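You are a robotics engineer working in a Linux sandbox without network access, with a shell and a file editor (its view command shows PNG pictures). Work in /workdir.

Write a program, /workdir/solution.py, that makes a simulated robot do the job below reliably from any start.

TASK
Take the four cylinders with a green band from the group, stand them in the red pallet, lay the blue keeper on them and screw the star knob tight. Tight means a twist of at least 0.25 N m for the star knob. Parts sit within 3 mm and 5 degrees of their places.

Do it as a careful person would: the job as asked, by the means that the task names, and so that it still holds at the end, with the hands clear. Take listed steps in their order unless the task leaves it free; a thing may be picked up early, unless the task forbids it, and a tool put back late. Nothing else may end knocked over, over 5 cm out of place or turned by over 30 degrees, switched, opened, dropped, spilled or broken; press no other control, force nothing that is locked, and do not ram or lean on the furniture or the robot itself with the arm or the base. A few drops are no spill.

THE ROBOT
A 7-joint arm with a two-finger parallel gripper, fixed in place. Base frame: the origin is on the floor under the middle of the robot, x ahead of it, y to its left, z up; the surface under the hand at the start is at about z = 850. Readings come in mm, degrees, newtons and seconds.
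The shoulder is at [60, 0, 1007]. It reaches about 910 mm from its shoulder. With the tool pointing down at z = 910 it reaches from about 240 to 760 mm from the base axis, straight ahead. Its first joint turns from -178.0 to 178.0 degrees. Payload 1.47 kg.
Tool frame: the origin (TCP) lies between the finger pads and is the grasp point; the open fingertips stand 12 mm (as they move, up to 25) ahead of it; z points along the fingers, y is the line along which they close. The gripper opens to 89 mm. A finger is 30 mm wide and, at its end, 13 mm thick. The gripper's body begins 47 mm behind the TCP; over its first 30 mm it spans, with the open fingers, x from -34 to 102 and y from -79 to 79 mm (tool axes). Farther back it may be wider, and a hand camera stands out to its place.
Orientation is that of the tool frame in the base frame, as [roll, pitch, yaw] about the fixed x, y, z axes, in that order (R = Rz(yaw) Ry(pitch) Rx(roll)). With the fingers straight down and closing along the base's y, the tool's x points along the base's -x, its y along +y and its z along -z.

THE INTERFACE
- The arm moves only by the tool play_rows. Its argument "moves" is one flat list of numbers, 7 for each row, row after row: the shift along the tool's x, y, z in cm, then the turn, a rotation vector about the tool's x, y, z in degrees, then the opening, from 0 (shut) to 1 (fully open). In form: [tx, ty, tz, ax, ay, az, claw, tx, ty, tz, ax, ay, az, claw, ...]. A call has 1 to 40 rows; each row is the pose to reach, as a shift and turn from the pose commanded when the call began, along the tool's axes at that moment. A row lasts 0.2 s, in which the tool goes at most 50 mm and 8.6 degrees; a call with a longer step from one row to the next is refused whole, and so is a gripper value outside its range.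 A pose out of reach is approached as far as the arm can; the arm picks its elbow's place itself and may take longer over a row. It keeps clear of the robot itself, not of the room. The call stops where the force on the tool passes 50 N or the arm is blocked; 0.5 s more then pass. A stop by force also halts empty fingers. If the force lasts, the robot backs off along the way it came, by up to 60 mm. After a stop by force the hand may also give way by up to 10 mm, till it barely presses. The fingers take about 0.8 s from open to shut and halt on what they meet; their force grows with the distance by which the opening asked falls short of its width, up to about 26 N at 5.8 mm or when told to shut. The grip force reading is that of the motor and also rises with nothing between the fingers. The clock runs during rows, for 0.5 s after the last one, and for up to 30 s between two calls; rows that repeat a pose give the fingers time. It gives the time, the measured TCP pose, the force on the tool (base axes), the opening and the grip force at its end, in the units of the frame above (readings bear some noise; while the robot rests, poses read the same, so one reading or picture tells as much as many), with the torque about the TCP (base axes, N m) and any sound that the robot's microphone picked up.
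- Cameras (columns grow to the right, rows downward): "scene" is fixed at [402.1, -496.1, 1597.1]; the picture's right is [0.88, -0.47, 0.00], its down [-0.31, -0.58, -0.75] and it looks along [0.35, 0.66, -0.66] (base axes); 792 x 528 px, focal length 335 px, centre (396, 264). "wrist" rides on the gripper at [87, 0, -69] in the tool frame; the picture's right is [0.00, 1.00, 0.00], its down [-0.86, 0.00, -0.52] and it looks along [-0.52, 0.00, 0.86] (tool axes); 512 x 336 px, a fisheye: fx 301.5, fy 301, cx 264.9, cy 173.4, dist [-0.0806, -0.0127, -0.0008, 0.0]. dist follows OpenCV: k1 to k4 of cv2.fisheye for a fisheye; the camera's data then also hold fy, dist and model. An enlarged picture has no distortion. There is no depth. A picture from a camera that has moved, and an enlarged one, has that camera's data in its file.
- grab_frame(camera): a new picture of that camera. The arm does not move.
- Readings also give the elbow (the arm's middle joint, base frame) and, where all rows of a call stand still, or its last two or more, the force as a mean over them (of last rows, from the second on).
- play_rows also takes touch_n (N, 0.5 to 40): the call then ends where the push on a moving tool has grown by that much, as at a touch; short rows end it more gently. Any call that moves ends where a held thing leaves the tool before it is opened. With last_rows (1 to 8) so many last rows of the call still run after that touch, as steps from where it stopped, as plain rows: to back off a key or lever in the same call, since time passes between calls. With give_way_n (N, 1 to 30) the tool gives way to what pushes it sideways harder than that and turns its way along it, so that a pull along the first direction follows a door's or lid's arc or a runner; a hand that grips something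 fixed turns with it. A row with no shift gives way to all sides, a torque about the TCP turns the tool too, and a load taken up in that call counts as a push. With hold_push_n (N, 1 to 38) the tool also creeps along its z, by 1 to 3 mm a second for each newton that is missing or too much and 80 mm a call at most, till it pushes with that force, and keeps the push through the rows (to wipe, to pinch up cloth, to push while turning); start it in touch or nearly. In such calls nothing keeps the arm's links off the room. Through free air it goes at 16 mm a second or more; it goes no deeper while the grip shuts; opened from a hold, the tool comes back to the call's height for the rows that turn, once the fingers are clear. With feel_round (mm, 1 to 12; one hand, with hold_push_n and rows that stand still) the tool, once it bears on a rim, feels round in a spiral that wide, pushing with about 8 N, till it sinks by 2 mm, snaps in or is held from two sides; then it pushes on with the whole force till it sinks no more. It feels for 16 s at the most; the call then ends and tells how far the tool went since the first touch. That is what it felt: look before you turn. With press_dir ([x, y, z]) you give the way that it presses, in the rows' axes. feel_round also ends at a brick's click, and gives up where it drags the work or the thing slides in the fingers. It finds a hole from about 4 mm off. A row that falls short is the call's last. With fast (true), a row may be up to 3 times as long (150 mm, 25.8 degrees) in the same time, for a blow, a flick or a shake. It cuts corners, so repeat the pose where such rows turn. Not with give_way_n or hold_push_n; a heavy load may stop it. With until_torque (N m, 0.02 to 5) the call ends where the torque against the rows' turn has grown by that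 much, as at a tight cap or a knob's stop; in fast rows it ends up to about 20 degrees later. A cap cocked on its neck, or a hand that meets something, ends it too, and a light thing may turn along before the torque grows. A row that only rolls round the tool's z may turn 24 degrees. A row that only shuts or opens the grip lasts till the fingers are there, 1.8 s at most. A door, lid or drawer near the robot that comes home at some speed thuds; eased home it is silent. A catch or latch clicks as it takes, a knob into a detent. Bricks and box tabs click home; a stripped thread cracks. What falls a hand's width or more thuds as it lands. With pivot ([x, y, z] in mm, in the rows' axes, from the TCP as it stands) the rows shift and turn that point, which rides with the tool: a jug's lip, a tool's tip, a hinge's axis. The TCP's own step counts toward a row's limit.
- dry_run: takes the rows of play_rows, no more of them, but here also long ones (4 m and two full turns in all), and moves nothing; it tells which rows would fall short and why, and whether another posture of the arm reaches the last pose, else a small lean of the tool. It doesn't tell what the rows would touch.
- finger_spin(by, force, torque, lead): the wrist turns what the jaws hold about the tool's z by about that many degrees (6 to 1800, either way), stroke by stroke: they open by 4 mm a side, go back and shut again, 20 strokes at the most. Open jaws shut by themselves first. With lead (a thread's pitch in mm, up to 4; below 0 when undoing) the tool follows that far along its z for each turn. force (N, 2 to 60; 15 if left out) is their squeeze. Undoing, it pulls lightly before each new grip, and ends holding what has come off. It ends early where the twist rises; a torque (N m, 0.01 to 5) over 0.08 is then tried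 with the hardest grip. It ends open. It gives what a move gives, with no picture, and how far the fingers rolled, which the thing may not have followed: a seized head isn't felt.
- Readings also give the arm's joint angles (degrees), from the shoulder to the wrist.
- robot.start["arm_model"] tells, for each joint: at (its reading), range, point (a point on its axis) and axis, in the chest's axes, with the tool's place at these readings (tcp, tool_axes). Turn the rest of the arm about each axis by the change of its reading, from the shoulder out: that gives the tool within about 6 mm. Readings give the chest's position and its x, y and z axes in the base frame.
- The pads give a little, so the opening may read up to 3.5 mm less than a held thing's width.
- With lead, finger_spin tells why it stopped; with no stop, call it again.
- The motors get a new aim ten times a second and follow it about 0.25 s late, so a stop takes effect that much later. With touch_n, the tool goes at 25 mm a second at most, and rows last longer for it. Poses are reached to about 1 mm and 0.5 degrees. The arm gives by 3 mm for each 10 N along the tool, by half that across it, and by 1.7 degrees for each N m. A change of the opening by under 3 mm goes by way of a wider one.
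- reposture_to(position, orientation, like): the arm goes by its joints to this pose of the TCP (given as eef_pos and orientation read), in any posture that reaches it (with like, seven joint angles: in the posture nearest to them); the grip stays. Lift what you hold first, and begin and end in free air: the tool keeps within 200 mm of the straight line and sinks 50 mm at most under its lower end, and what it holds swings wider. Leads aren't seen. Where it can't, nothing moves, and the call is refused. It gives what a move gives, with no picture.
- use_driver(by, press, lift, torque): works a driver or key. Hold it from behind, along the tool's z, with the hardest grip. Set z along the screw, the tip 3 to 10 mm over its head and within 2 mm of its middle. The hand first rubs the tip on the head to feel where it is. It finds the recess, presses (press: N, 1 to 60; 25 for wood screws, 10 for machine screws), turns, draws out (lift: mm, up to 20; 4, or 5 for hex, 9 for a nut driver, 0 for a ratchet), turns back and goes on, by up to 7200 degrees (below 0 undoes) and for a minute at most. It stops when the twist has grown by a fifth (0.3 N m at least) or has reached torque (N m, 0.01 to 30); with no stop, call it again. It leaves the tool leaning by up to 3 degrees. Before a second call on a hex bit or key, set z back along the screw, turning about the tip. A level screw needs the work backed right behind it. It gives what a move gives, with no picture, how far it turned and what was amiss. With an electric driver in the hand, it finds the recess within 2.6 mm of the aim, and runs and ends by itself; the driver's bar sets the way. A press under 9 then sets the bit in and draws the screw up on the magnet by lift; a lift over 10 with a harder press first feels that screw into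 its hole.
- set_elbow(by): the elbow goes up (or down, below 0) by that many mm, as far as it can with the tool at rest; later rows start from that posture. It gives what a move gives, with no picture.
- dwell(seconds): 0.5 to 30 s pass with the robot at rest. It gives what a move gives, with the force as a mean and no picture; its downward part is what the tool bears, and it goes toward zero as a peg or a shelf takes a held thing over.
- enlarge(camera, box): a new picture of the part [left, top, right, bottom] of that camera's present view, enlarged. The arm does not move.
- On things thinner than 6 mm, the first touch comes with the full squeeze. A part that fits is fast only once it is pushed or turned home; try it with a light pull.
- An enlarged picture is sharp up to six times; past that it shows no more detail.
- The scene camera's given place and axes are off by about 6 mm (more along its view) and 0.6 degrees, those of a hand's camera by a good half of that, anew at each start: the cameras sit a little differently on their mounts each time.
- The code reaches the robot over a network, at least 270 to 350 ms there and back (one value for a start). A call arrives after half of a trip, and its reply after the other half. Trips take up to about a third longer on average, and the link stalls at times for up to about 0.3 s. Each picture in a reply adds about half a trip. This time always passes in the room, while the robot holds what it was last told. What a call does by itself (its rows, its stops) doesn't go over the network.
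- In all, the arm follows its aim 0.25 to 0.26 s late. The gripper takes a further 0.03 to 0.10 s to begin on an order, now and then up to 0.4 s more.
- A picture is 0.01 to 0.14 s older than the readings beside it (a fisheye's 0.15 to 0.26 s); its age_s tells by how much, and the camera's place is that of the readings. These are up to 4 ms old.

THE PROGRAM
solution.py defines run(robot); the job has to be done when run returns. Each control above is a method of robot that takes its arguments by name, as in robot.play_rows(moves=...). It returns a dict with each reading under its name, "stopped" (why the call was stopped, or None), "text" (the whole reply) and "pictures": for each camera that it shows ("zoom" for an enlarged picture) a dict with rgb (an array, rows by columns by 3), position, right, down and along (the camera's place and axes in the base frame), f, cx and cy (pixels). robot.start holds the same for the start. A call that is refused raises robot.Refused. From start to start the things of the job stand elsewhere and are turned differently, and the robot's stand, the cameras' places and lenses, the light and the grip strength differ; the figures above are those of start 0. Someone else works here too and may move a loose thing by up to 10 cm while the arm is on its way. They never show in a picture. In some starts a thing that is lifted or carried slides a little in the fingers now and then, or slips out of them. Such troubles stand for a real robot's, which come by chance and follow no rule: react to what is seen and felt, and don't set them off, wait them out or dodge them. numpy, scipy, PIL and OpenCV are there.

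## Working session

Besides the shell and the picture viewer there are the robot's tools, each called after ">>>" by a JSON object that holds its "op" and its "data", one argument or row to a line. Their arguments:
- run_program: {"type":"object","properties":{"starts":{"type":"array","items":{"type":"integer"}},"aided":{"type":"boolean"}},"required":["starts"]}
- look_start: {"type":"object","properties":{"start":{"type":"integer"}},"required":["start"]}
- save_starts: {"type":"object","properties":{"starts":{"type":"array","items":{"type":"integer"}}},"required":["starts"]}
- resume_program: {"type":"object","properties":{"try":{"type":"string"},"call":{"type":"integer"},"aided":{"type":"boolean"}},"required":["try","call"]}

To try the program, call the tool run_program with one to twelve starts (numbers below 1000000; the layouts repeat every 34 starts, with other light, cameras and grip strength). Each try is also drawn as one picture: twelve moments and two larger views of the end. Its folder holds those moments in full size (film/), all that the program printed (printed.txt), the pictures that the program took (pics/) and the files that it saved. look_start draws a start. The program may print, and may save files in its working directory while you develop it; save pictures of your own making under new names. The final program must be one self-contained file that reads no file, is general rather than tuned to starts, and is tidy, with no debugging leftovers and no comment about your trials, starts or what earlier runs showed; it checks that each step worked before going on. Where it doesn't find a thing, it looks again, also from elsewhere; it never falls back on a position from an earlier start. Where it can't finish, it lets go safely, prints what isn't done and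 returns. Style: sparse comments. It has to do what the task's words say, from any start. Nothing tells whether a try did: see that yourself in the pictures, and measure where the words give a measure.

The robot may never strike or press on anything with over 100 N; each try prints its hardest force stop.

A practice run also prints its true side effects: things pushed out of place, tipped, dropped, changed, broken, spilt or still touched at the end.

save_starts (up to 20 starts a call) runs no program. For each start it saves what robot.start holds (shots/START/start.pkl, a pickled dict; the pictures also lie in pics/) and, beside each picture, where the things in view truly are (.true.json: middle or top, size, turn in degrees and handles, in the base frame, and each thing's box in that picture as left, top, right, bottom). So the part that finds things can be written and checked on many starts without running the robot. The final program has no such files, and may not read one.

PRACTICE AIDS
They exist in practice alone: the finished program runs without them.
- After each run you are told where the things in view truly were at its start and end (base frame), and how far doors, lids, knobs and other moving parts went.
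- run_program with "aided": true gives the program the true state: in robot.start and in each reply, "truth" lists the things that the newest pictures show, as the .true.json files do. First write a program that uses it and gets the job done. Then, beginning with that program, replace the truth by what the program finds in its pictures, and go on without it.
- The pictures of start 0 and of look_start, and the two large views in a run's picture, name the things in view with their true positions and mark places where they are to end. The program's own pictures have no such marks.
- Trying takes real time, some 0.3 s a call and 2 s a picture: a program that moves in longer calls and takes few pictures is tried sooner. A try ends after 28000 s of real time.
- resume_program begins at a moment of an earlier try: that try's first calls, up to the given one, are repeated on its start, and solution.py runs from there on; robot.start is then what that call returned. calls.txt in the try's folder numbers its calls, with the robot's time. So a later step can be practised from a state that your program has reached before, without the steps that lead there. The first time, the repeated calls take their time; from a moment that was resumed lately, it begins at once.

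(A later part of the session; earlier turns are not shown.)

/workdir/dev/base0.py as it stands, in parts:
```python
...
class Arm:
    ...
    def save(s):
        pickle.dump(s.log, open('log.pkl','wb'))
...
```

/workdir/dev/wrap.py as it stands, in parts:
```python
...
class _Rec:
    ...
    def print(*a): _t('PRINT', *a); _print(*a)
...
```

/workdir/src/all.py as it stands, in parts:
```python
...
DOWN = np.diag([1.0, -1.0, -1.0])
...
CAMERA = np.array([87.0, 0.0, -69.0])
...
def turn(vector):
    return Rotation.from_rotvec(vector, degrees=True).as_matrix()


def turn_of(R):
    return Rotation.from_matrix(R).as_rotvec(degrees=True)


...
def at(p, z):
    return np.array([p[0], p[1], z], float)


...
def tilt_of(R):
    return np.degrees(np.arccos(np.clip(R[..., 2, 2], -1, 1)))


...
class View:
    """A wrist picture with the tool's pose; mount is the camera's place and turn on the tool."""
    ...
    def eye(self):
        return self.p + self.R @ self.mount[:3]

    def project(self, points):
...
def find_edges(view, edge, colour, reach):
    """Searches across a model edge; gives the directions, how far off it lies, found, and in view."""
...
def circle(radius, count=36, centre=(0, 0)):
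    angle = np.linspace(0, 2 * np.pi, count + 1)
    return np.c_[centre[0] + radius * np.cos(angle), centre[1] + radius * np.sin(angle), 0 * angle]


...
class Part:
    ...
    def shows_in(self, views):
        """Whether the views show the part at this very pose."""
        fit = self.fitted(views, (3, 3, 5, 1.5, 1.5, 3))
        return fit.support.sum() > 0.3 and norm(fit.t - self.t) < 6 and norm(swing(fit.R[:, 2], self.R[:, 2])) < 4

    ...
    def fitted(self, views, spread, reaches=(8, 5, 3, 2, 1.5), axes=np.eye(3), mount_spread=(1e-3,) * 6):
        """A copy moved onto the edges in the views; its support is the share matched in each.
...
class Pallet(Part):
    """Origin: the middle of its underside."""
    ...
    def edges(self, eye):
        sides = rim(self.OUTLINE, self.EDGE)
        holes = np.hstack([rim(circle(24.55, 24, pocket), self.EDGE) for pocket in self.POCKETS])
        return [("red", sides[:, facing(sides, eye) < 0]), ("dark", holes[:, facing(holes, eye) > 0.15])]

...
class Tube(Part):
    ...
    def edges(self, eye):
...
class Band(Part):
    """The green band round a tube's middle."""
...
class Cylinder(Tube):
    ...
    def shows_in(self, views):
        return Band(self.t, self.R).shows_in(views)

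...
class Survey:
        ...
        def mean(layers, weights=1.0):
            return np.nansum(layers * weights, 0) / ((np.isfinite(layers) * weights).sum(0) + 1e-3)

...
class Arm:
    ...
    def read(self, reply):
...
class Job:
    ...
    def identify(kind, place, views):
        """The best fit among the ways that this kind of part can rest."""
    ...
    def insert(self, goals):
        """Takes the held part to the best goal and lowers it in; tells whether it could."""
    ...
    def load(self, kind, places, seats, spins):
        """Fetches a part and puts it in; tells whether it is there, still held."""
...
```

View /workdir/dev/final_ends.png

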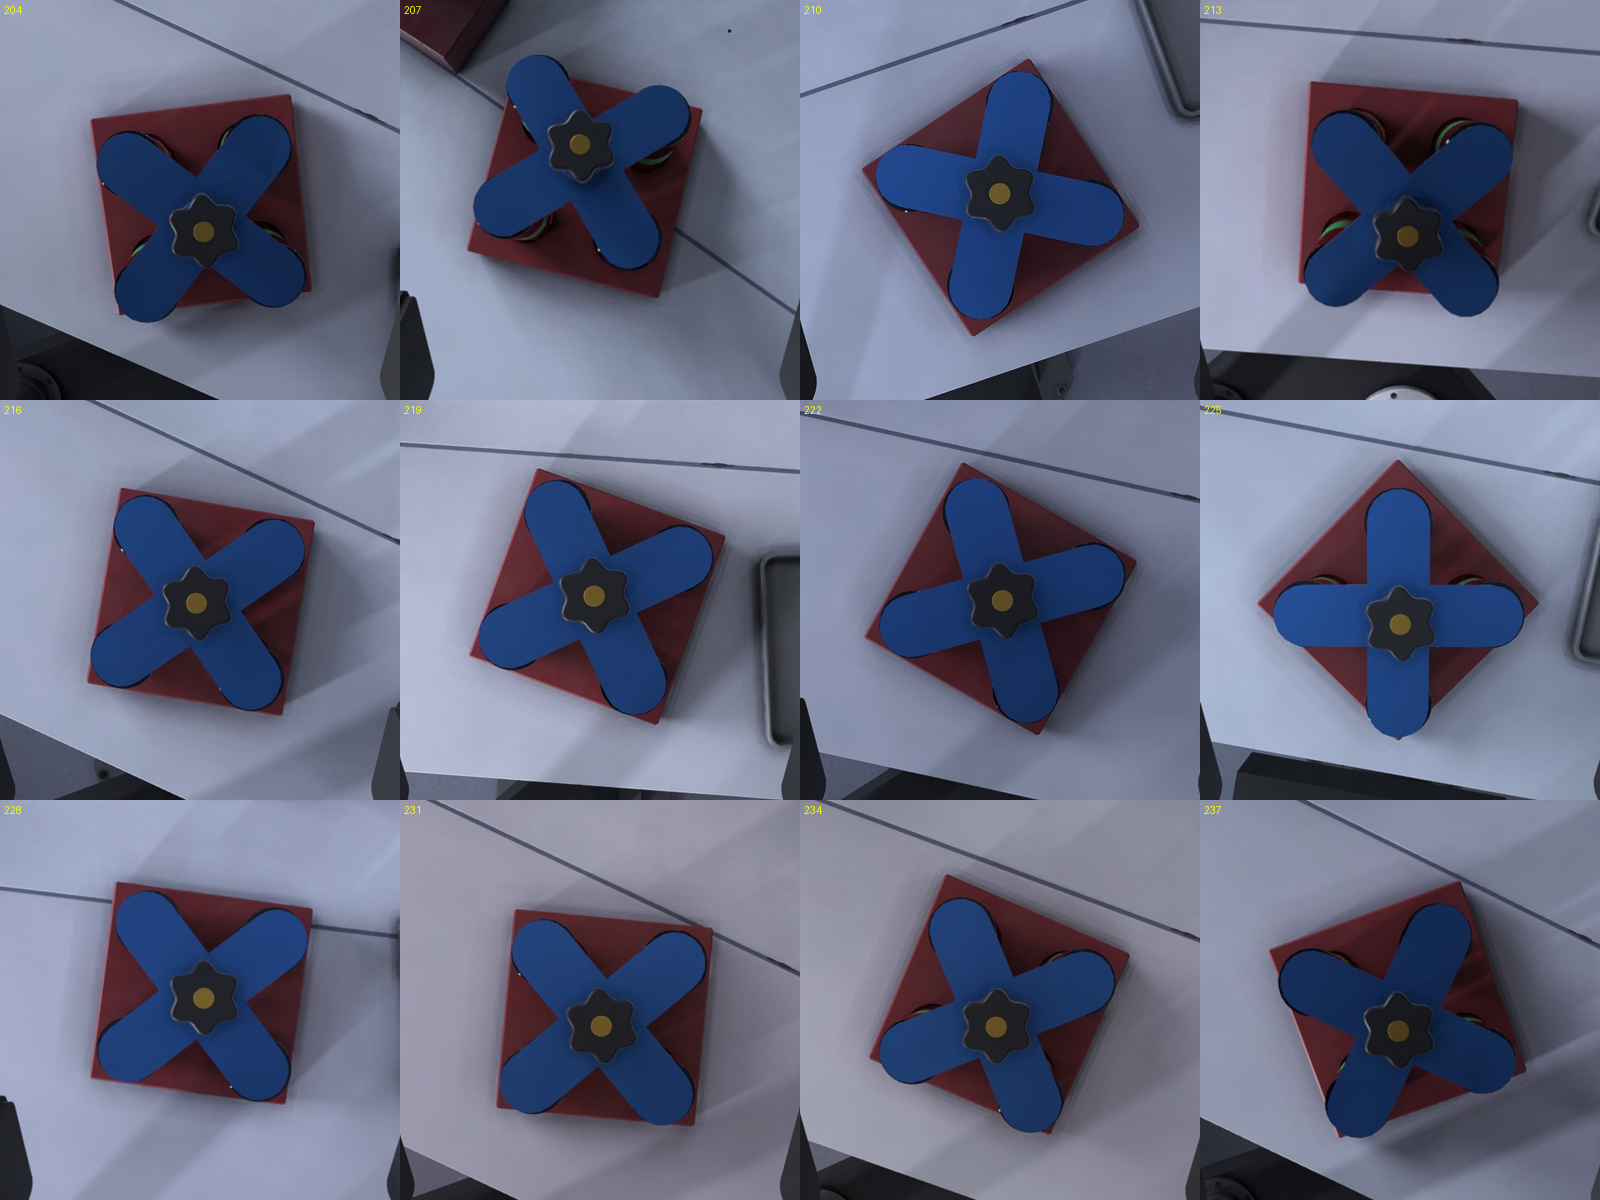

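View /workdir/runs/035_start210/film.png

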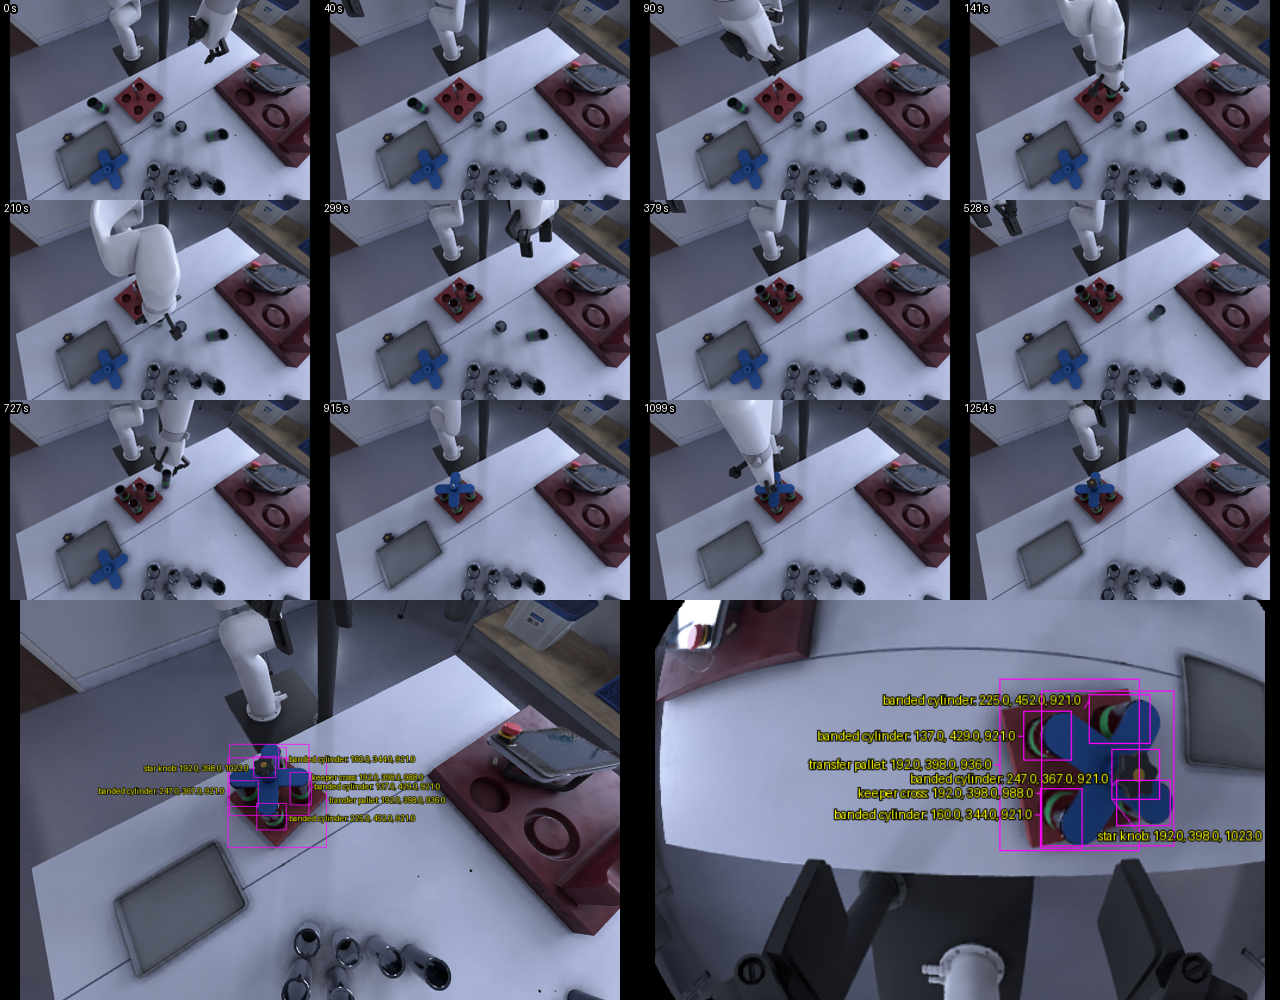

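View /workdir/runs/035_start222/film.png

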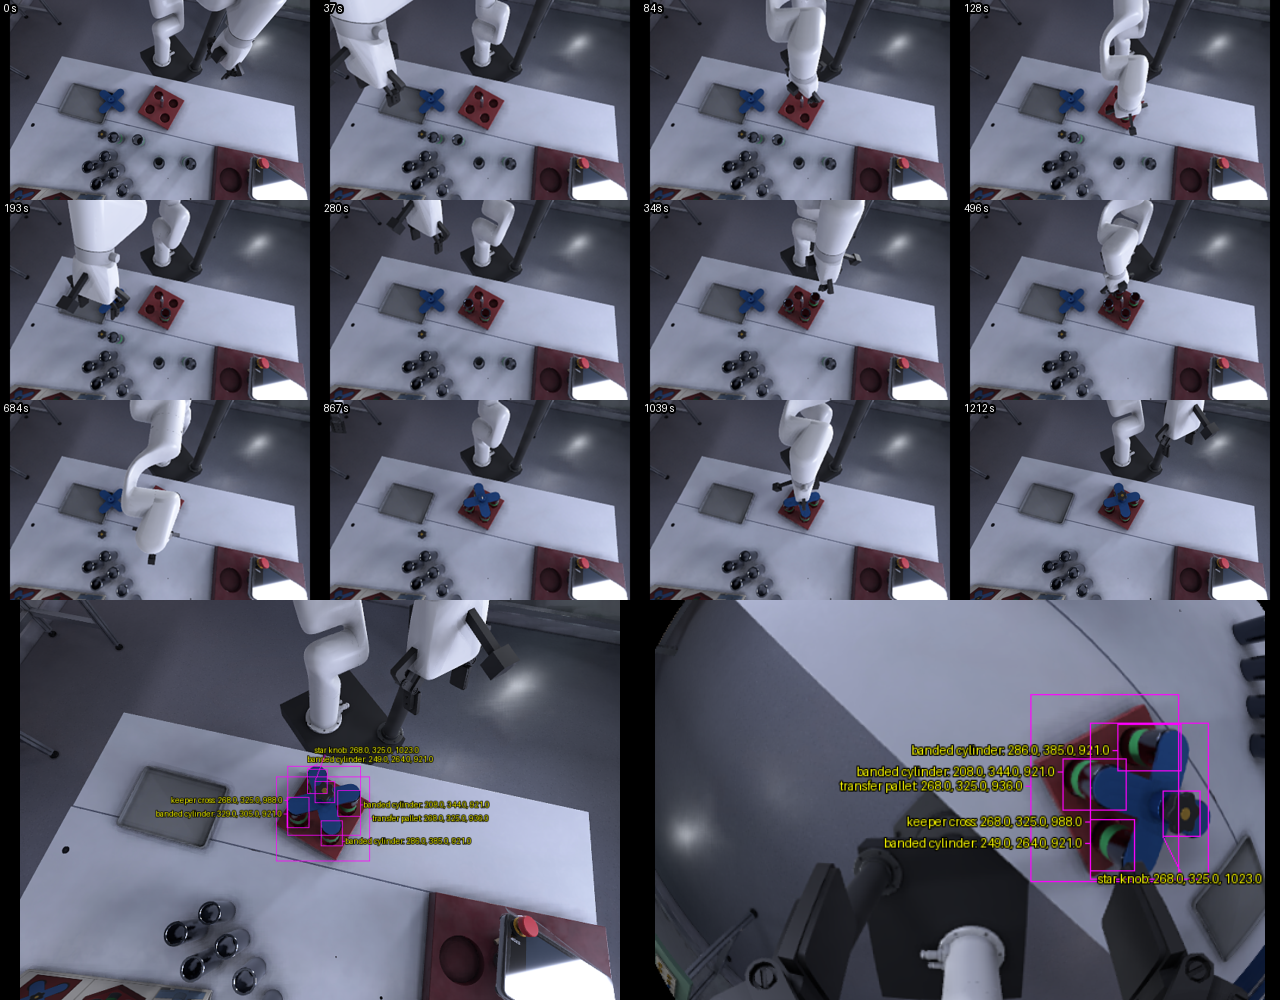

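```bash
cd /workdir && awk '{print $1,$2,$4}' runs/035_start210/calls.txt | sed -n 180,345p | awk '{printf "%s:%s:%s ", $1,$2,substr($3,1,4)} END{print ""}'; echo; awk '{print $1,$2,$4}' runs/035_start222/calls.txt | sed -n 200,330p | awk '{printf "%s:%s:%s ", $1,$2,substr($3,1,4)} END{print ""}'; cat runs/035_start222/pics/$(ls runs/035_start222/pics | grep zoom.json | head -1)
```

```text
180:392.9:repo 181:393.2:enla 182:394.9:repo 183:395.2:enla 184:396.8:repo 185:397.1:enla 186:400.6:repo 187:400.9:enla 188:402.5:repo 189:402.8:enla 190:404.0:repo 191:404.3:enla 192:407.3:play 193:412.2:play 194:412.6:enla 195:414.3:play 196:415.7:play 197:417.1:play 198:421.5:play 199:423.5:play 200:426.1:play 201:426.4:enla 202:433.6:play 203:433.9:enla 204:435.5:play 205:440.5:play 206:442.3:play 207:445.9:play 208:447.7:play 209:451.0:play 210:454.6:play 211:456.6:play 212:458.3:repo 213:458.6:grab 214:460.5:repo 215:460.8:grab 216:463.4:repo 217:463.7:grab 218:465.5:repo 219:465.8:grab 220:468.4:repo 221:468.7:grab 222:471.2:repo 223:471.5:grab 224:474.1:repo 225:474.4:grab 226:484.4:repo 227:484.7:enla 228:486.5:repo 229:486.8:enla 230:488.3:repo 231:488.6:enla 232:491.8:repo 233:492.1:enla 234:493.6:repo 235:493.9:enla 236:495.4:repo 237:495.7:enla 238:499.8:play 239:501.2:repo 240:501.5:grab 241:504.3:repo 242:504.6:grab 243:507.1:repo 244:507.3:grab 245:509.1:repo 246:509.4:grab 247:511.9:repo 248:512.2:grab 249:514.7:repo 250:515.0:grab 251:517.5:repo 252:517.9:grab 253:528.2:repo 254:528.5:enla 255:530.4:repo 256:530.7:enla 257:532.2:repo 258:532.5:enla 259:535.9:repo 260:536.2:enla 261:537.6:repo 262:537.9:enla 263:540.1:repo 264:540.4:enla 265:545.3:play 266:546.8:repo 267:547.1:grab 268:548.9:repo 269:549.1:grab 270:551.7:repo 271:552.0:grab 272:554.5:repo 273:554.8:grab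 274:557.4:repo 275:557.7:grab 276:560.2:repo 277:560.5:grab 278:563.1:repo 279:563.4:grab 280:573.4:repo 281:573.7:enla 282:576.3:repo 283:576.6:enla 284:578.1:repo 285:578.4:enla 286:581.3:repo 287:581.6:enla 288:583.0:repo 289:583.3:enla 290:584.8:repo 291:585.1:enla 292:589.8:play 293:591.3:repo 294:591.6:grab 295:594.1:repo 296:594.4:grab 297:596.9:repo 298:597.2:grab 299:599.2:repo 300:599.5:grab 301:601.3:repo 302:601.6:grab 303:604.1:repo 304:604.4:grab 305:606.9:repo 306:607.2:grab 307:617.7:repo 308:618.0:enla 309:619.8:repo 310:620.1:enla 311:621.5:repo 312:621.8:enla 313:625.2:repo 314:625.5:enla 315:627.7:repo 316:628.0:enla 317:630.7:repo 318:631.0:enla 319:636.2:play 320:640.9:play 321:641.2:enla 322:642.8:play 323:644.2:play 324:645.6:play 325:650.0:play 326:652.0:play 327:655.3:play 328:655.6:enla 329:666.3:play 330:668.1:play 331:671.6:play 332:676.0:play 333:677.4:play 334:679.4:play 335:681.6:repo 336:681.9:grab 337:684.4:repo 338:684.7:grab 339:687.3:repo 340:687.5:grab 341:690.1:repo 342:690.6:grab 343:692.4:repo 344:692.7:grab 345:694.4:repo 

200:447.7:enla 201:449.7:play 202:453.8:play 203:454.1:enla 204:456.5:play 205:456.8:enla 206:457.2:enla 207:459.2:play 208:463.0:play 209:463.3:enla 210:465.7:play 211:466.0:enla 212:466.4:enla 213:468.2:play 214:469.6:play 215:471.0:play 216:472.8:play 217:473.1:enla 218:475.1:play 219:475.4:enla 220:475.8:enla 221:477.8:play 222:479.2:play 223:480.6:play 224:484.4:play 225:484.7:enla 226:487.1:play 227:487.4:enla 228:487.8:enla 229:489.8:play 230:491.2:play 231:492.6:play 232:496.3:play 233:496.6:enla 234:499.0:play 235:499.3:enla 236:499.8:enla 237:501.8:play 238:505.9:play 239:506.2:enla 240:508.8:play 241:509.1:enla 242:509.6:enla 243:511.3:play 244:515.2:play 245:515.5:enla 246:517.9:play 247:518.2:enla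 248:518.7:enla 249:520.7:play 250:524.7:play 251:525.0:enla 252:527.6:play 253:530.0:play 254:530.3:enla 255:533.1:play 256:551.1:play 257:551.4:enla 258:553.2:play 259:557.4:play 260:559.2:play 261:562.8:play 262:564.4:play 263:568.9:play 264:571.5:play 265:573.3:play 266:576.3:repo 267:576.6:grab 268:579.1:repo 269:579.4:grab 270:581.4:repo 271:581.7:grab 272:583.4:repo 273:583.7:grab 274:585.5:repo 275:585.8:grab 276:587.7:repo 277:588.0:grab 278:589.9:repo 279:590.3:grab 280:599.6:repo 281:599.9:enla 282:602.4:repo 283:602.7:enla 284:604.6:repo 285:604.9:enla 286:607.8:repo 287:608.0:enla 288:609.6:repo 289:609.9:enla 290:611.9:repo 291:612.2:enla 292:615.4:play 293:620.5:play 294:620.8:enla 295:622.4:play 296:624.7:play 297:628.7:play 298:630.5:play 299:632.6:repo 300:632.9:grab 301:635.5:repo 302:635.8:grab 303:637.5:repo 304:637.8:grab 305:639.6:repo 306:639.9:grab 307:642.4:repo 308:642.7:grab 309:645.5:repo 310:645.8:grab 311:648.3:repo 312:648.6:grab 313:658.9:repo 314:659.2:enla 315:661.1:repo 316:661.4:enla 317:663.1:repo 318:663.4:enla 319:667.4:repo 320:667.7:enla 321:669.2:repo 322:669.5:enla 323:672.6:repo 324:672.9:enla 325:676.1:play 326:681.5:play 327:681.8:enla 328:683.5:play 329:685.0:play 330:686.4:play 
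{"position": [418.0, 153.8, 1320.2], "right": [0.3943, -0.919, 0.0049], "down": [-0.9068, -0.3883, 0.1642], "along": [-0.149, -0.0692, -0.9864], "f": 467.9, "cx": 592.3, "cy": 251.3, "age_s": 0.174}
```

```bash
cd /workdir && python - <<'E'
from PIL import Image, ImageDraw
def mont(run,ids,out,cols=6,s=270):
    rows=(len(ids)+cols-1)//cols
    W=Image.new('RGB',(cols*s,rows*s))
    for i,n in enumerate(ids):
        im=Image.open(f'runs/{run}/pics/{n:03d}_zoom.png').convert('RGB'); im.thumbnail((s,s))
        ImageDraw.Draw(im).text((4,4),str(n),fill='yellow')
        W.paste(im,((i%cols)*s,(i//cols)*s))
    W.save(out)
mont('035_start210',[187,189,191,194,201,203,233,235,237,260,262,264,287,289,291,314,316,318],'dev/m210.png')
mont('035_start222',[200,203,205,206,209,211,212,217,220,225,228,233,236,239,242,245,248,251],'dev/m222.png')
E
ls runs/035_start222/pics | grep zoom.png | tr '\n' ' ' | cut -c1-1500
```

```text
034_zoom.png 036_zoom.png 038_zoom.png 043_zoom.png 046_zoom.png 049_zoom.png 052_zoom.png 057_zoom.png 060_zoom.png 062_zoom.png 066_zoom.png 073_zoom.png 076_zoom.png 077_zoom.png 083_zoom.png 108_zoom.png 110_zoom.png 112_zoom.png 114_zoom.png 117_zoom.png 119_zoom.png 123_zoom.png 130_zoom.png 133_zoom.png 134_zoom.png 137_zoom.png 161_zoom.png 163_zoom.png 165_zoom.png 167_zoom.png 169_zoom.png 171_zoom.png 175_zoom.png 182_zoom.png 185_zoom.png 186_zoom.png 189_zoom.png 212_zoom.png 214_zoom.png 216_zoom.png 219_zoom.png 221_zoom.png 223_zoom.png 226_zoom.png 234_zoom.png 237_zoom.png 238_zoom.png 241_zoom.png 243_zoom.png 244_zoom.png 247_zoom.png 249_zoom.png 250_zoom.png 256_zoom.png 258_zoom.png 259_zoom.png 264_zoom.png 266_zoom.png 267_zoom.png 273_zoom.png 275_zoom.png 276_zoom.png 279_zoom.png 281_zoom.png 282_zoom.png 285_zoom.png 287_zoom.png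 288_zoom.png 292_zoom.png 295_zoom.png 298_zoom.png 324_zoom.png 326_zoom.png 328_zoom.png 330_zoom.png 332_zoom.png 334_zoom.png 338_zoom.png 359_zoom.png 361_zoom.png 363_zoom.png 365_zoom.png 367_zoom.png 369_zoom.png 372_zoom.png 380_zoom.png 382_zoom.png 383_zoom.png 387_zoom.png 409_zoom.png 411_zoom.png 413_zoom.png 415_zoom.png 417_zoom.png 419_zoom.png 422_zoom.png 429_zoom.png 432_zoom.png 433_zoom.png 437_zoom.png 459_zoom.png 461_zoom.png 463_zoom.png 465_zoom.png 467_zoom.png 469_zoom.png 472_zoom.png 477_zoom.png 482_zoom.png 483_zoom.png 487_zoom.png 545_zoom.png 547_zoom.png 549_zoom.png Traceback (most recent call last):
  File "<stdin>", line 10, in <module>
  File "<stdin>", line 6, in mont
    fp = builtins.open(filename, "rb")
FileNotFoundError: [Errno 2] No such file or directory: 'runs/035_start210/pics/189_zoom.png'
```

View /workdir/dev/m210.png

```text
The path /workdir/dev/m210.png does not exist. Please provide a valid path.
```

View /workdir/dev/m222.png

```text
The path /workdir/dev/m222.png does not exist. Please provide a valid path.
```

```bash
cd /workdir && cat > dev/mz.py <<'E'
from PIL import Image, ImageDraw
import glob,os
def zooms(run):
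    calls=[int(l.split()[0]) for l in open(f'/workdir/runs/{run}/calls.txt') if 'enlarge' in l]
    fs=sorted(glob.glob(f'/workdir/runs/{run}/pics/*_zoom.png'))
    assert len(calls)==len(fs),(len(calls),len(fs))
    return dict(zip(calls,fs))
def mont(run,ids,out,cols=6,s=270):
    Zs=zooms(run)
    rows=(len(ids)+cols-1)//cols
    W=Image.new('RGB',(cols*s,rows*s))
    for i,n in enumerate(ids):
        im=Image.open(Zs[n]).convert('RGB'); im.thumbnail((s,s))
        ImageDraw.Draw(im).text((4,4),str(n),fill='yellow')
        W.paste(im,((i%cols)*s,(i//cols)*s))
    W.save(out)
E
cd dev && python - <<'E'
from mz import *
mont('035_start210',[187,189,191,194,201,203,233,235,237,260,262,264,287,289,291,314,316,318],'m210.png')
mont('035_start222',[200,203,205,206,209,211,212,217,220,225,228,233,236,239,242,245,248,251],'m222.png')
E
```

```text
(no output)
```

View /workdir/dev/m210.png

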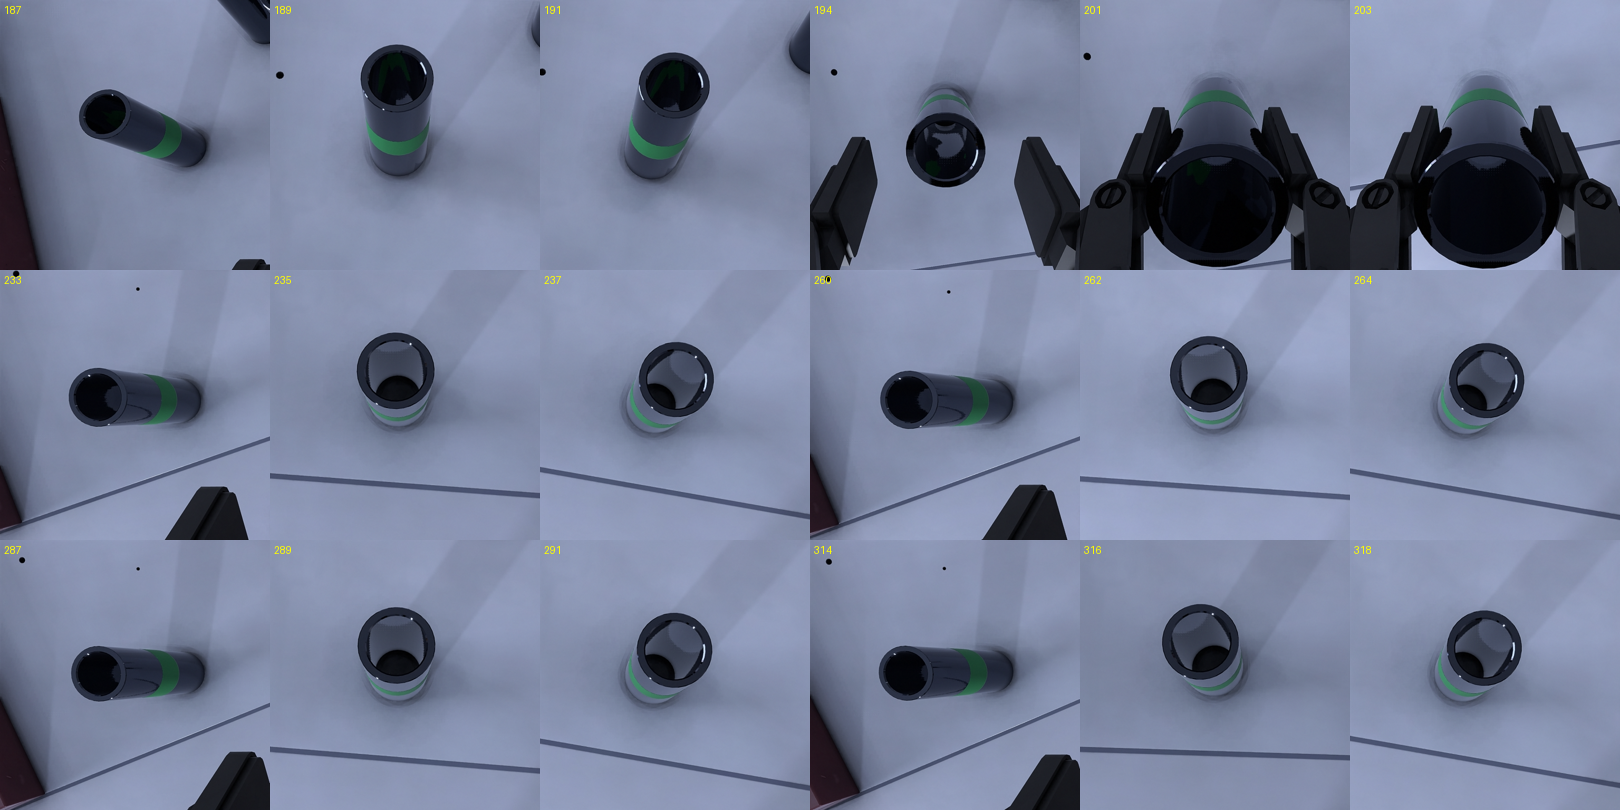

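View /workdir/dev/m222.png

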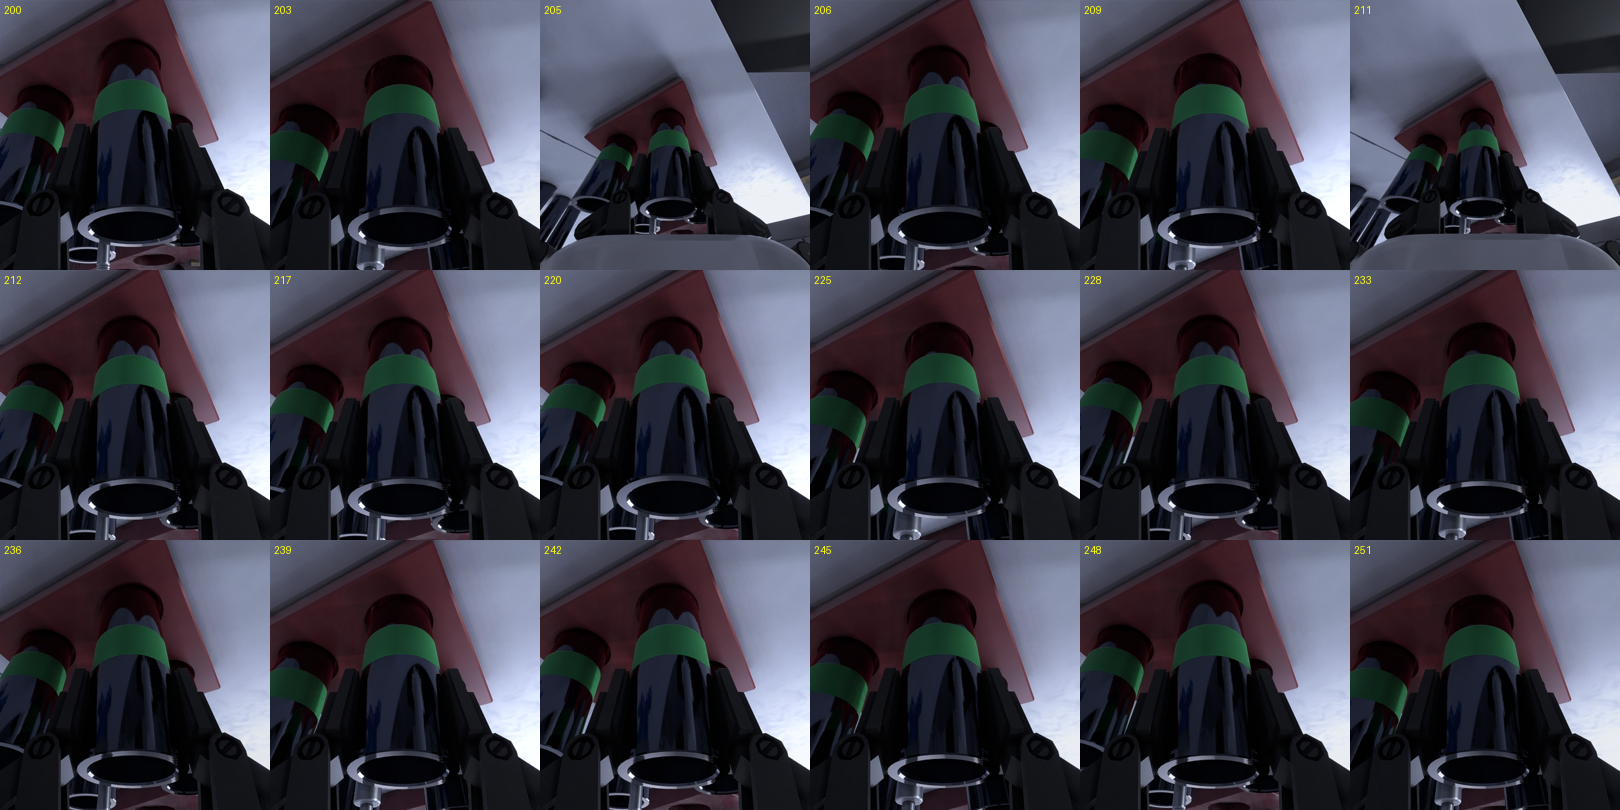

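```bash
cd /workdir && cat > solution.py <<'E'
def run(robot):
    print(robot.start["text"][:900])
    r = robot.grab_frame(camera="wrist")
    for t in r.get("truth", []) if isinstance(r.get("truth"), list) else [r.get("truth")]:
        print(str(t)[:400])
E
```

```text
(no output)
```

>>> {"op": "resume_program", "data": {
  "try": "035_start222",
  "call": 202,
  "aided": true
}}

```text
start 222: the program ran to its end; ended at 448 s after 1 calls; force stops 0; side effects: pal tube0 is still touched; picture: runs/036_start222/film.png
truly, at the start (base frame, mm): transfer pallet middle [268.0, 325.0, 936.0], turned -62.0 degrees; banded cylinder middle [312.0, 615.0, 909.0], turned 61.0 degrees; banded cylinder middle [449.0, 420.0, 909.0], turned 136.0 degrees; banded cylinder middle [533.0, 356.0, 909.0], turned -105.0 degrees; banded cylinder middle [420.0, 546.0, 909.0], turned 33.0 degrees; keeper cross middle [477.0, 157.0, 873.0], turned 65.0 degrees; star knob middle [593.0, 293.0, 865.0], turned -56.0 degrees
truly, at the end (base frame, mm): transfer pallet middle [268.0, 325.0, 936.0], turned -62.0 degrees; banded cylinder middle [249.0, 267.0, 922.0], turned 11.0 degrees; banded cylinder middle [286.0, 385.0, 921.0], turned 115.0 degrees; banded cylinder middle [329.0, 305.0, 921.0], turned -135.0 degrees; banded cylinder middle [208.0, 344.0, 921.0], turned 172.0 degrees; keeper cross middle [477.0, 157.0, 873.0], turned 65.0 degrees; star knob middle [593.0, 293.0, 865.0], turned -56.0 degrees; black cylinder middle [596.0, 407.0, 909.0], turned 66.0 degrees; keeper tray middle [597.0, 93.0, 857.0], turned -47.0 degrees; black cylinder middle [594.0, 481.0, 909.0], turned 29.0 degrees; black cylinder middle [670.0, 407.0, 909.0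], turned 103.0 degrees; black cylinder middle [591.0, 554.0, 909.0], turned -8.0 degrees
time_s: 447.7
eef_pos: [250.4, 266.8, 959.5]
orientation: [179.2, 6.7, -90.7]
contact_force: [0.1, -0.4, -6.1]
ft_torque: [0.02, 0.01, -0.04]
opening: 45.5
gripper_force: 25.8
joint angles: [30.2, -33.9, 19.2, 148.4, 18.1, 60.6, 128.9]
elbow: [-55.1, -46.5, 1277.0]
joints allow a turn about the tool's z of: [60.0, -360.0]
chest position: [-0.5, 0.5, 1006.8]
chest axes: [[1.0, 0.0, 0.0], [0.0, 1.0, 0.0], [0.0, 0.0, 1.0]]
stopped in row 16: the force on the tool changed by as much as was asked; the commanded pose now lies on the row's line, as far along as the tool got
{'name': 'transfer pallet', 'centre': [268.0, 325.0, 936.0], 'size': [180.0, 180.0, 172.0], 'yaw': -62.0, 'tilt': 0, 'foot_top_z': [850.0, 1022.0]}
{'name': 'banded cylinder', 'centre': [249.0, 267.0, 922.0], 'size': [47.0, 47.0, 118.0], 'yaw': 11.0, 'tilt': 2, 'foot_top_z': [862.0, 982.0]}
{'name': 'banded cylinder', 'centre': [286.0, 385.0, 921.0], 'size': [47.0, 47.0, 118.0], 'yaw': 115.0, 'tilt': 0, 'foot_top_z': [862.0, 980.0]}
{'name': 'banded cylinder', 'centre': [329.0, 305.0, 921.0], 'size': [47.0, 47.0, 118.0], 'yaw': -135.0, 'tilt': 0, 'foot_top_z': [862.0, 980.0]}
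{'name': 'banded cylinder', 'centre': [208.0, 344.0, 921.0], 'size': [47.0, 47.0, 118.0], 'yaw': 172.0, 'tilt': 0, 'foot_top_z': [862.0, 980.0]}
{'name': 'keeper cross', 'centre': [477.0, 157.0, 873.0], 'size': [132.0, 132.0, 40.0], 'yaw': 65.0, 'tilt': 3, 'foot_top_z': [850.0, 895.0]}
{'name': 'star knob', 'centre': [593.0, 293.0, 865.0], 'size': [44.0, 39.0, 30.0], 'yaw': -56.0, 'tilt': 0, 'foot_top_z': [850.0, 880.0]}
{'name': 'black cylinder', 'centre': [596.0, 407.0, 909.0], 'size': [47.0, 47.0, 118.0], 'yaw': 66.0, 'tilt': 0, 'foot_top_z': [850.0, 968.0]}
{'name': 'keeper tray', 'centre': [597.0, 93.0, 857.0], 'size': [250.0, 180.0, 14.0], 'yaw': -47.0, 'tilt': 0, 'foot_top_z': [850.0, 864.0]}
{'name': 'black cylinder', 'centre': [594.0, 481.0, 909.0], 'size': [47.0, 47.0, 118.0], 'yaw': 29.0, 'tilt': 0, 'foot_top_z': [850.0, 968.0]}
{'name': 'black cylinder', 'centre': [670.0, 407.0, 909.0], 'size': [47.0, 47.0, 118.0], 'yaw': 103.0, 'tilt': 0, 'foot_top_z': [850.0, 968.0]}
{'name': 'black cylinder', 'centre': [591.0, 554.0, 909.0], 'size': [47.0, 47.0, 118.0], 'yaw': -8.0, 'tilt': 0, 'foot_top_z': [850.0, 968.0]}
```

```bash
cd /workdir && cp dev/final_candidate_1.py solution.py && cd dev && cat > off1.py <<'E'
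import sys,json; sys.path.insert(0,'/workdir/src')
from all import *
from mz import zooms
from PIL import Image
np.set_printoptions(precision=2,suppress=True)
def view(f,mount):
    c=json.load(open(f[:-4]+'.json')); c['rgb']=np.array(Image.open(f).convert('RGB'))
    # tool axes from the nominal wrist camera are not stored with an enlarged picture
    return c
def V(f,mount,R=np.eye(3)):
    c=view(f,mount)
    return View(c,np.array(c['position'])-R@CAMERA,R,mount)
if __name__=='__main__':
    mount=np.r_[CAMERA,0,0,0]
    Zs=zooms('035_start210')
    for ids in ((233,235,237),(260,262,264),(287,289,291),(314,316,318)):
        vs=[V(Zs[i],mount) for i in ids]
        print([v.eye for v in vs])
        # crude place from the middle view
        best=None
        for x in range(40,130,15):
            for y in range(560,680,15):
                f=Cylinder((x,y,909)).fitted(vs,(12,12,3,1,1,.01),(14,9,5,3))
                if best is None or f.support.mean()>best.support.mean(): best=f
        f=Job.identify(Cylinder,at(best.t,895),vs)
        print(f.t,f.support,f.seen,f.shows_in(vs),Band(f.t,f.R).fitted(vs,(3,3,5,1.5,1.5,3)).support)
    Zs=zooms('035_start222')
    R=Rotation.from_euler('xyz',[179.2,6.7,-90.7],degrees=True).as_matrix()
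    v=V(Zs[203],mount,R); print(v.p)
    for d in (0,3,-3,6):
        g=Cylinder((249,267,922+d))
        f=g.fitted([v],(5,.4,5,.7,6,3),(8,5,3,2,1.5),axes=R)
        print(f.t,tilt_of(f.R),f.support)
E
python off1.py
```

```text
[array([ 241.4,  530.2, 1319.2]), array([  16.6,  558.4, 1320.2]), array([ -37.3,  552.6, 1319. ])]
[ 46.61 577.3  939.27] [0.01 0.23 0.2 ] False False [0. 0. 0.]
[array([ 248.6,  527.7, 1320.2]), array([  20.4,  559.5, 1320.5]), array([ -35.9,  552.3, 1319.7])]
[ 37.66 577.13 909.11] [0.   0.27 0.2 ] False False [0. 0. 0.]
[array([ 271.1,  520.6, 1320.7]), array([  15.4,  558.3, 1320.6]), array([ -36.7,  551.9, 1320.5])]
[ 21.29 577.1  938.5 ] [0.01 0.16 0.27] False False [0.03 0.   0.  ]
[array([ 278.5,  515.8, 1320. ]), array([  41. ,  561.3, 1319.9]), array([ -37.5,  553. , 1320.3])]
[ 87.5  577.75 939.92] [0.03 0.23 0.13] False False [0. 0. 0.]
[248.79 267.76 959.33]
[248.97 266.19 921.55] 1.8112395969955024 [0.25]
[248.91 265.26 923.38] 0.4532182807484799 [0.23]
[248.92 267.96 918.46] 3.418651914182173 [0.27]
[248.91 263.77 925.88] 0.9915950187797794 [0.25]
```

```bash
cd /workdir/dev && cat > off2.py <<'E'
from off1 import *
mount=np.r_[CAMERA,0,0,0]
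Zs=zooms('035_start210')
for ids in ((233,235,237),(260,262,264),(287,289,291),(314,316,318)):
    vs=[V(Zs[i],mount) for i in ids]
    best=None
    for x in range(-20,60,12):
        for y in range(580,660,12):
            f=Cylinder((x,y,909)).fitted(vs,(12,12,3,1,1,.01),(14,9,5,3))
            if best is None or f.support.mean()>best.support.mean(): best=f
    f=Job.identify(Cylinder,at(best.t,895),vs)
    print(f.t,f.support,f.seen,f.shows_in(vs),Band(f.t,f.R).fitted(vs,(3,3,5,1.5,1.5,3)).support)
def draw(v,part,reach=2,scale=2):
    im=cv2.resize(np.uint8(np.clip(np.nan_to_num(v.rgb)*1.8,0,255)),None,fx=scale,fy=scale)
    for colour,edge in part.edges(part.R.T@(v.eye-part.t)):
        if not edge.size: continue
        e=edge@part.R.T; e[0]+=part.t
        a,off,found,vis=find_edges(v,e,colour,reach)
        u,w=v.project(e[0])
        for x,y,f_,o in zip(u,w,found,off):
            cv2.circle(im,(int(x*scale),int(y*scale)),3,(0,255,0) if f_ and abs(o)<.8 else (255,255,0) if f_ else (255,0,0),-1)
    return im
Zs=zooms('035_start222')
R=Rotation.from_euler('xyz',[179.2,6.7,-90.7],degrees=True).as_matrix()
ims=[]
for c,z in ((203,922),(200,943)):
    v=V(Zs[c],mount,R); print(v.p,v.rgb.shape)
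    best=None
    for d in (0,3,-3,6):
      for dy in (-4,-2,0,2,4):
       for dx in (-2,-1,0,1):
        g=Cylinder((249+dx,267+dy,z+d))
        f=g.fitted([v],(5,.4,5,.7,6,3),(8,5,3,2,1.5),axes=R)
        if best is None or f.support[0]>best.support[0]: best=f
    print(best.t,tilt_of(best.R),best.support)
    ims.append(draw(v,best,scale=1))
Image.fromarray(np.hstack([i[:min(j.shape[0] for j in ims)] for i in ims])).save('o.png')
E
python off2.py
```

```text
[  5.22 630.97 913.84] [0.43 0.97 0.5 ] False True [0.53 0.   0.  ]
[  7.44 635.37 914.19] [0.32 0.9  0.77] True False [0.47 0.   0.  ]
[  8.84 634.04 913.69] [0.35 0.93 1.  ] True True [0.47 0.   0.  ]
[  6.42 624.07 914.33] [0.77 0.47 0.47] False True [0.97 0.   0.  ]
[248.79 267.76 959.33] (512, 512, 3)
[246.26 266.53 920.01] 3.6119152076450347 [0.73]
[249.89 263.26 976.33] (512, 512, 3)
[246.38 261.21 945.85] 0.19103238330855246 [0.85]
```

View /workdir/dev/o.png

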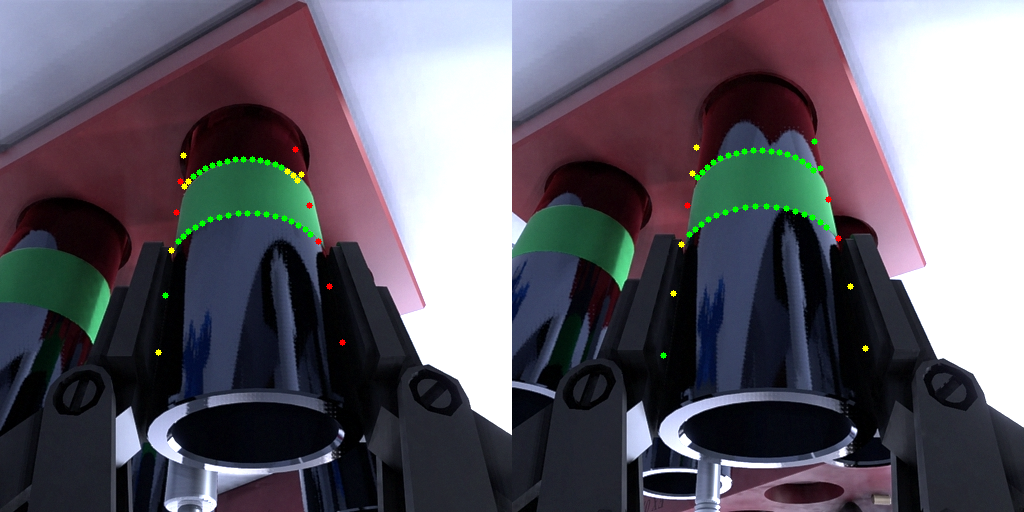

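```bash
cd /workdir/dev && cat > off3.py <<'E'
from off1 import *
A=np.array([[0,1,0],[-0.857,0,-0.515],[-0.515,0,0.857]])
def W(f,mount):
    c=view(f,mount)
    B=np.array([c['right'],c['down'],c['along']])
    R=Rotation.from_matrix(B.T@A).as_matrix()
    return View(c,np.array(c['position'])-R@CAMERA,R,mount)
mount=np.r_[CAMERA,0,0,0]
Zs=zooms('035_start210'); ks=sorted(Zs)
vs=[W(Zs[k],mount) for k in ks[:7]]
print([np.round(turn_of(v.R@DOWN)) for v in vs])
p=Pallet((192,398,850),turn(Z*105)).fitted(vs[:3],Pallet.SPREAD)
p=p.fitted(vs,(5,5,0.1,0.01,0.01,3),(10,6,4,2.5,1.5,1.5),mount_spread=(4,4,4,.4,.4,.4))
print(p.t,p.support,mount)
for ids in ((233,235,237),(260,262,264),(287,289,291),(314,316,318)):
    vs=[W(Zs[i],mount) for i in ids]
    for pl in ((5,630),(0,625),(12,620),(10,640)):
        f=Job.identify(Cylinder,at(pl,895),vs)
        print(f.t,f.support,f.seen,f.shows_in(vs),Band(f.t,f.R).fitted(vs,(3,3,5,1.5,1.5,3)).support)
E
python off3.py
```

```text
[array([  8., -21.,  40.]), array([ 19., -27.,  70.]), array([ 18., -17.,  91.]), array([ -0.,   0., -63.]), array([-0.,  0., 27.]), array([  0.,   0., 117.]), array([   0.,   -0., -154.])]
[192.41 399.03 850.06] [0.87 1.   0.97 0.96 0.95 0.96 0.84] [ 82.16  -0.59 -65.39   0.17  -0.16  -0.17]
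[  7.49 632.41 910.55] [0.29 0.87 0.73] True False [0.44 0.   0.  ]
[  7.51 632.45 910.55] [0.3  0.87 0.73] True False [0.44 0.   0.  ]
[  8.08 631.61 909.55] [0.32 0.87 1.  ] True False [0.47 0.   0.  ]
[  7.4  631.83 910.57] [0.32 0.87 0.97] True True [0.47 0.   0.  ]
[  7.46 628.39 910.09] [0.36 0.63 0.97] True True [0.53 0.   0.  ]
[  4.29 620.17 910.26] [0.8  0.57 0.5 ] True True [1. 0. 0.]
[  6.88 630.26 909.19] [0.32 0.8  0.77] True False [0.5 0.  0. ]
[  7.12 632.29 907.4 ] [0.27 0.9  0.97] True False [0.44 0.   0.  ]
[  7.77 631.   909.16] [0.31 0.93 1.  ] True True [0.5 0.  0. ]
[  7.24 632.98 909.89] [0.28 0.93 0.93] True False [0.42 0.   0.  ]
[  7.87 630.86 909.11] [0.34 0.93 1.  ] True True [0.47 0.   0.  ]
[  7.78 630.94 909.26] [0.32 0.93 1.  ] True True [0.47 0.   0.  ]
[  4.61 620.44 910.69] [0.85 0.5  0.47] False True [1. 0. 0.]
[  4.75 620.32 910.6 ] [0.79 0.5  0.5 ] False True [1. 0. 0.]
[  4.76 620.33 910.6 ] [0.8 0.5 0.5] False True [1. 0. 0.]
[  4.76 620.33 910.61] [0.79 0.5  0.5 ] False True [1. 0. 0.]
```

```bash
cd /workdir/dev && cat >> off3.py <<'E'
print()
from off2 import draw
ims=[]
for k in (233,235,237,314,316,318,321):
    v=W(Zs[k],mount)
    res=[]
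    for x in range(-4,17,5):
        for y in range(610,645,5):
            f=Cylinder((x,y,909)).fitted([v],(12,12,.01,.01,.01,.01),(5,3,2,1.5))
            res.append((f.support[0],f))
    res.sort(key=lambda a:-a[0])
    print(k,v.eye,[(round(float(s),2),np.round(f.t[:2],1).tolist()) for s,f in res[:1]])
    ims.append(cv2.resize(draw(v,res[0][1],scale=1),(400,400)))
Image.fromarray(np.hstack(ims[:3]+ims[-1:])).save('o.png')
E
sed -i 's/^Zs=zooms(.035_start210.)$/Zs=zooms("035_start210")/' off2.py
python - <<'E'
s=open('/workdir/dev/off2.py').read()
i=s.index('def draw'); j=s.index("Zs=zooms('035_start222')")
open('/workdir/dev/off2.py','w').write('from off1 import *\n'+s[i:j])
E
python off3.py | tail -8
```

```text
233 [ 240.11  528.2  1313.62] [(0.79, [4.4, 620.5])]
235 [  16.14  556.73 1314.38] [(0.5, [5.3, 620.8])]
237 [ -37.47  550.2  1313.43] [(0.5, [5.5, 621.3])]
314 [ 276.96  513.66 1314.53] [(0.79, [4.6, 620.1])]
316 [  40.46  559.62 1314.09] [(0.47, [4.2, 621.1])]
318 [ -37.62  550.47 1314.78] [(0.47, [5.6, 621.1])]
321 [ -25.98  695.07 1075.  ] [(0.76, [5.2, 620.2])]
```

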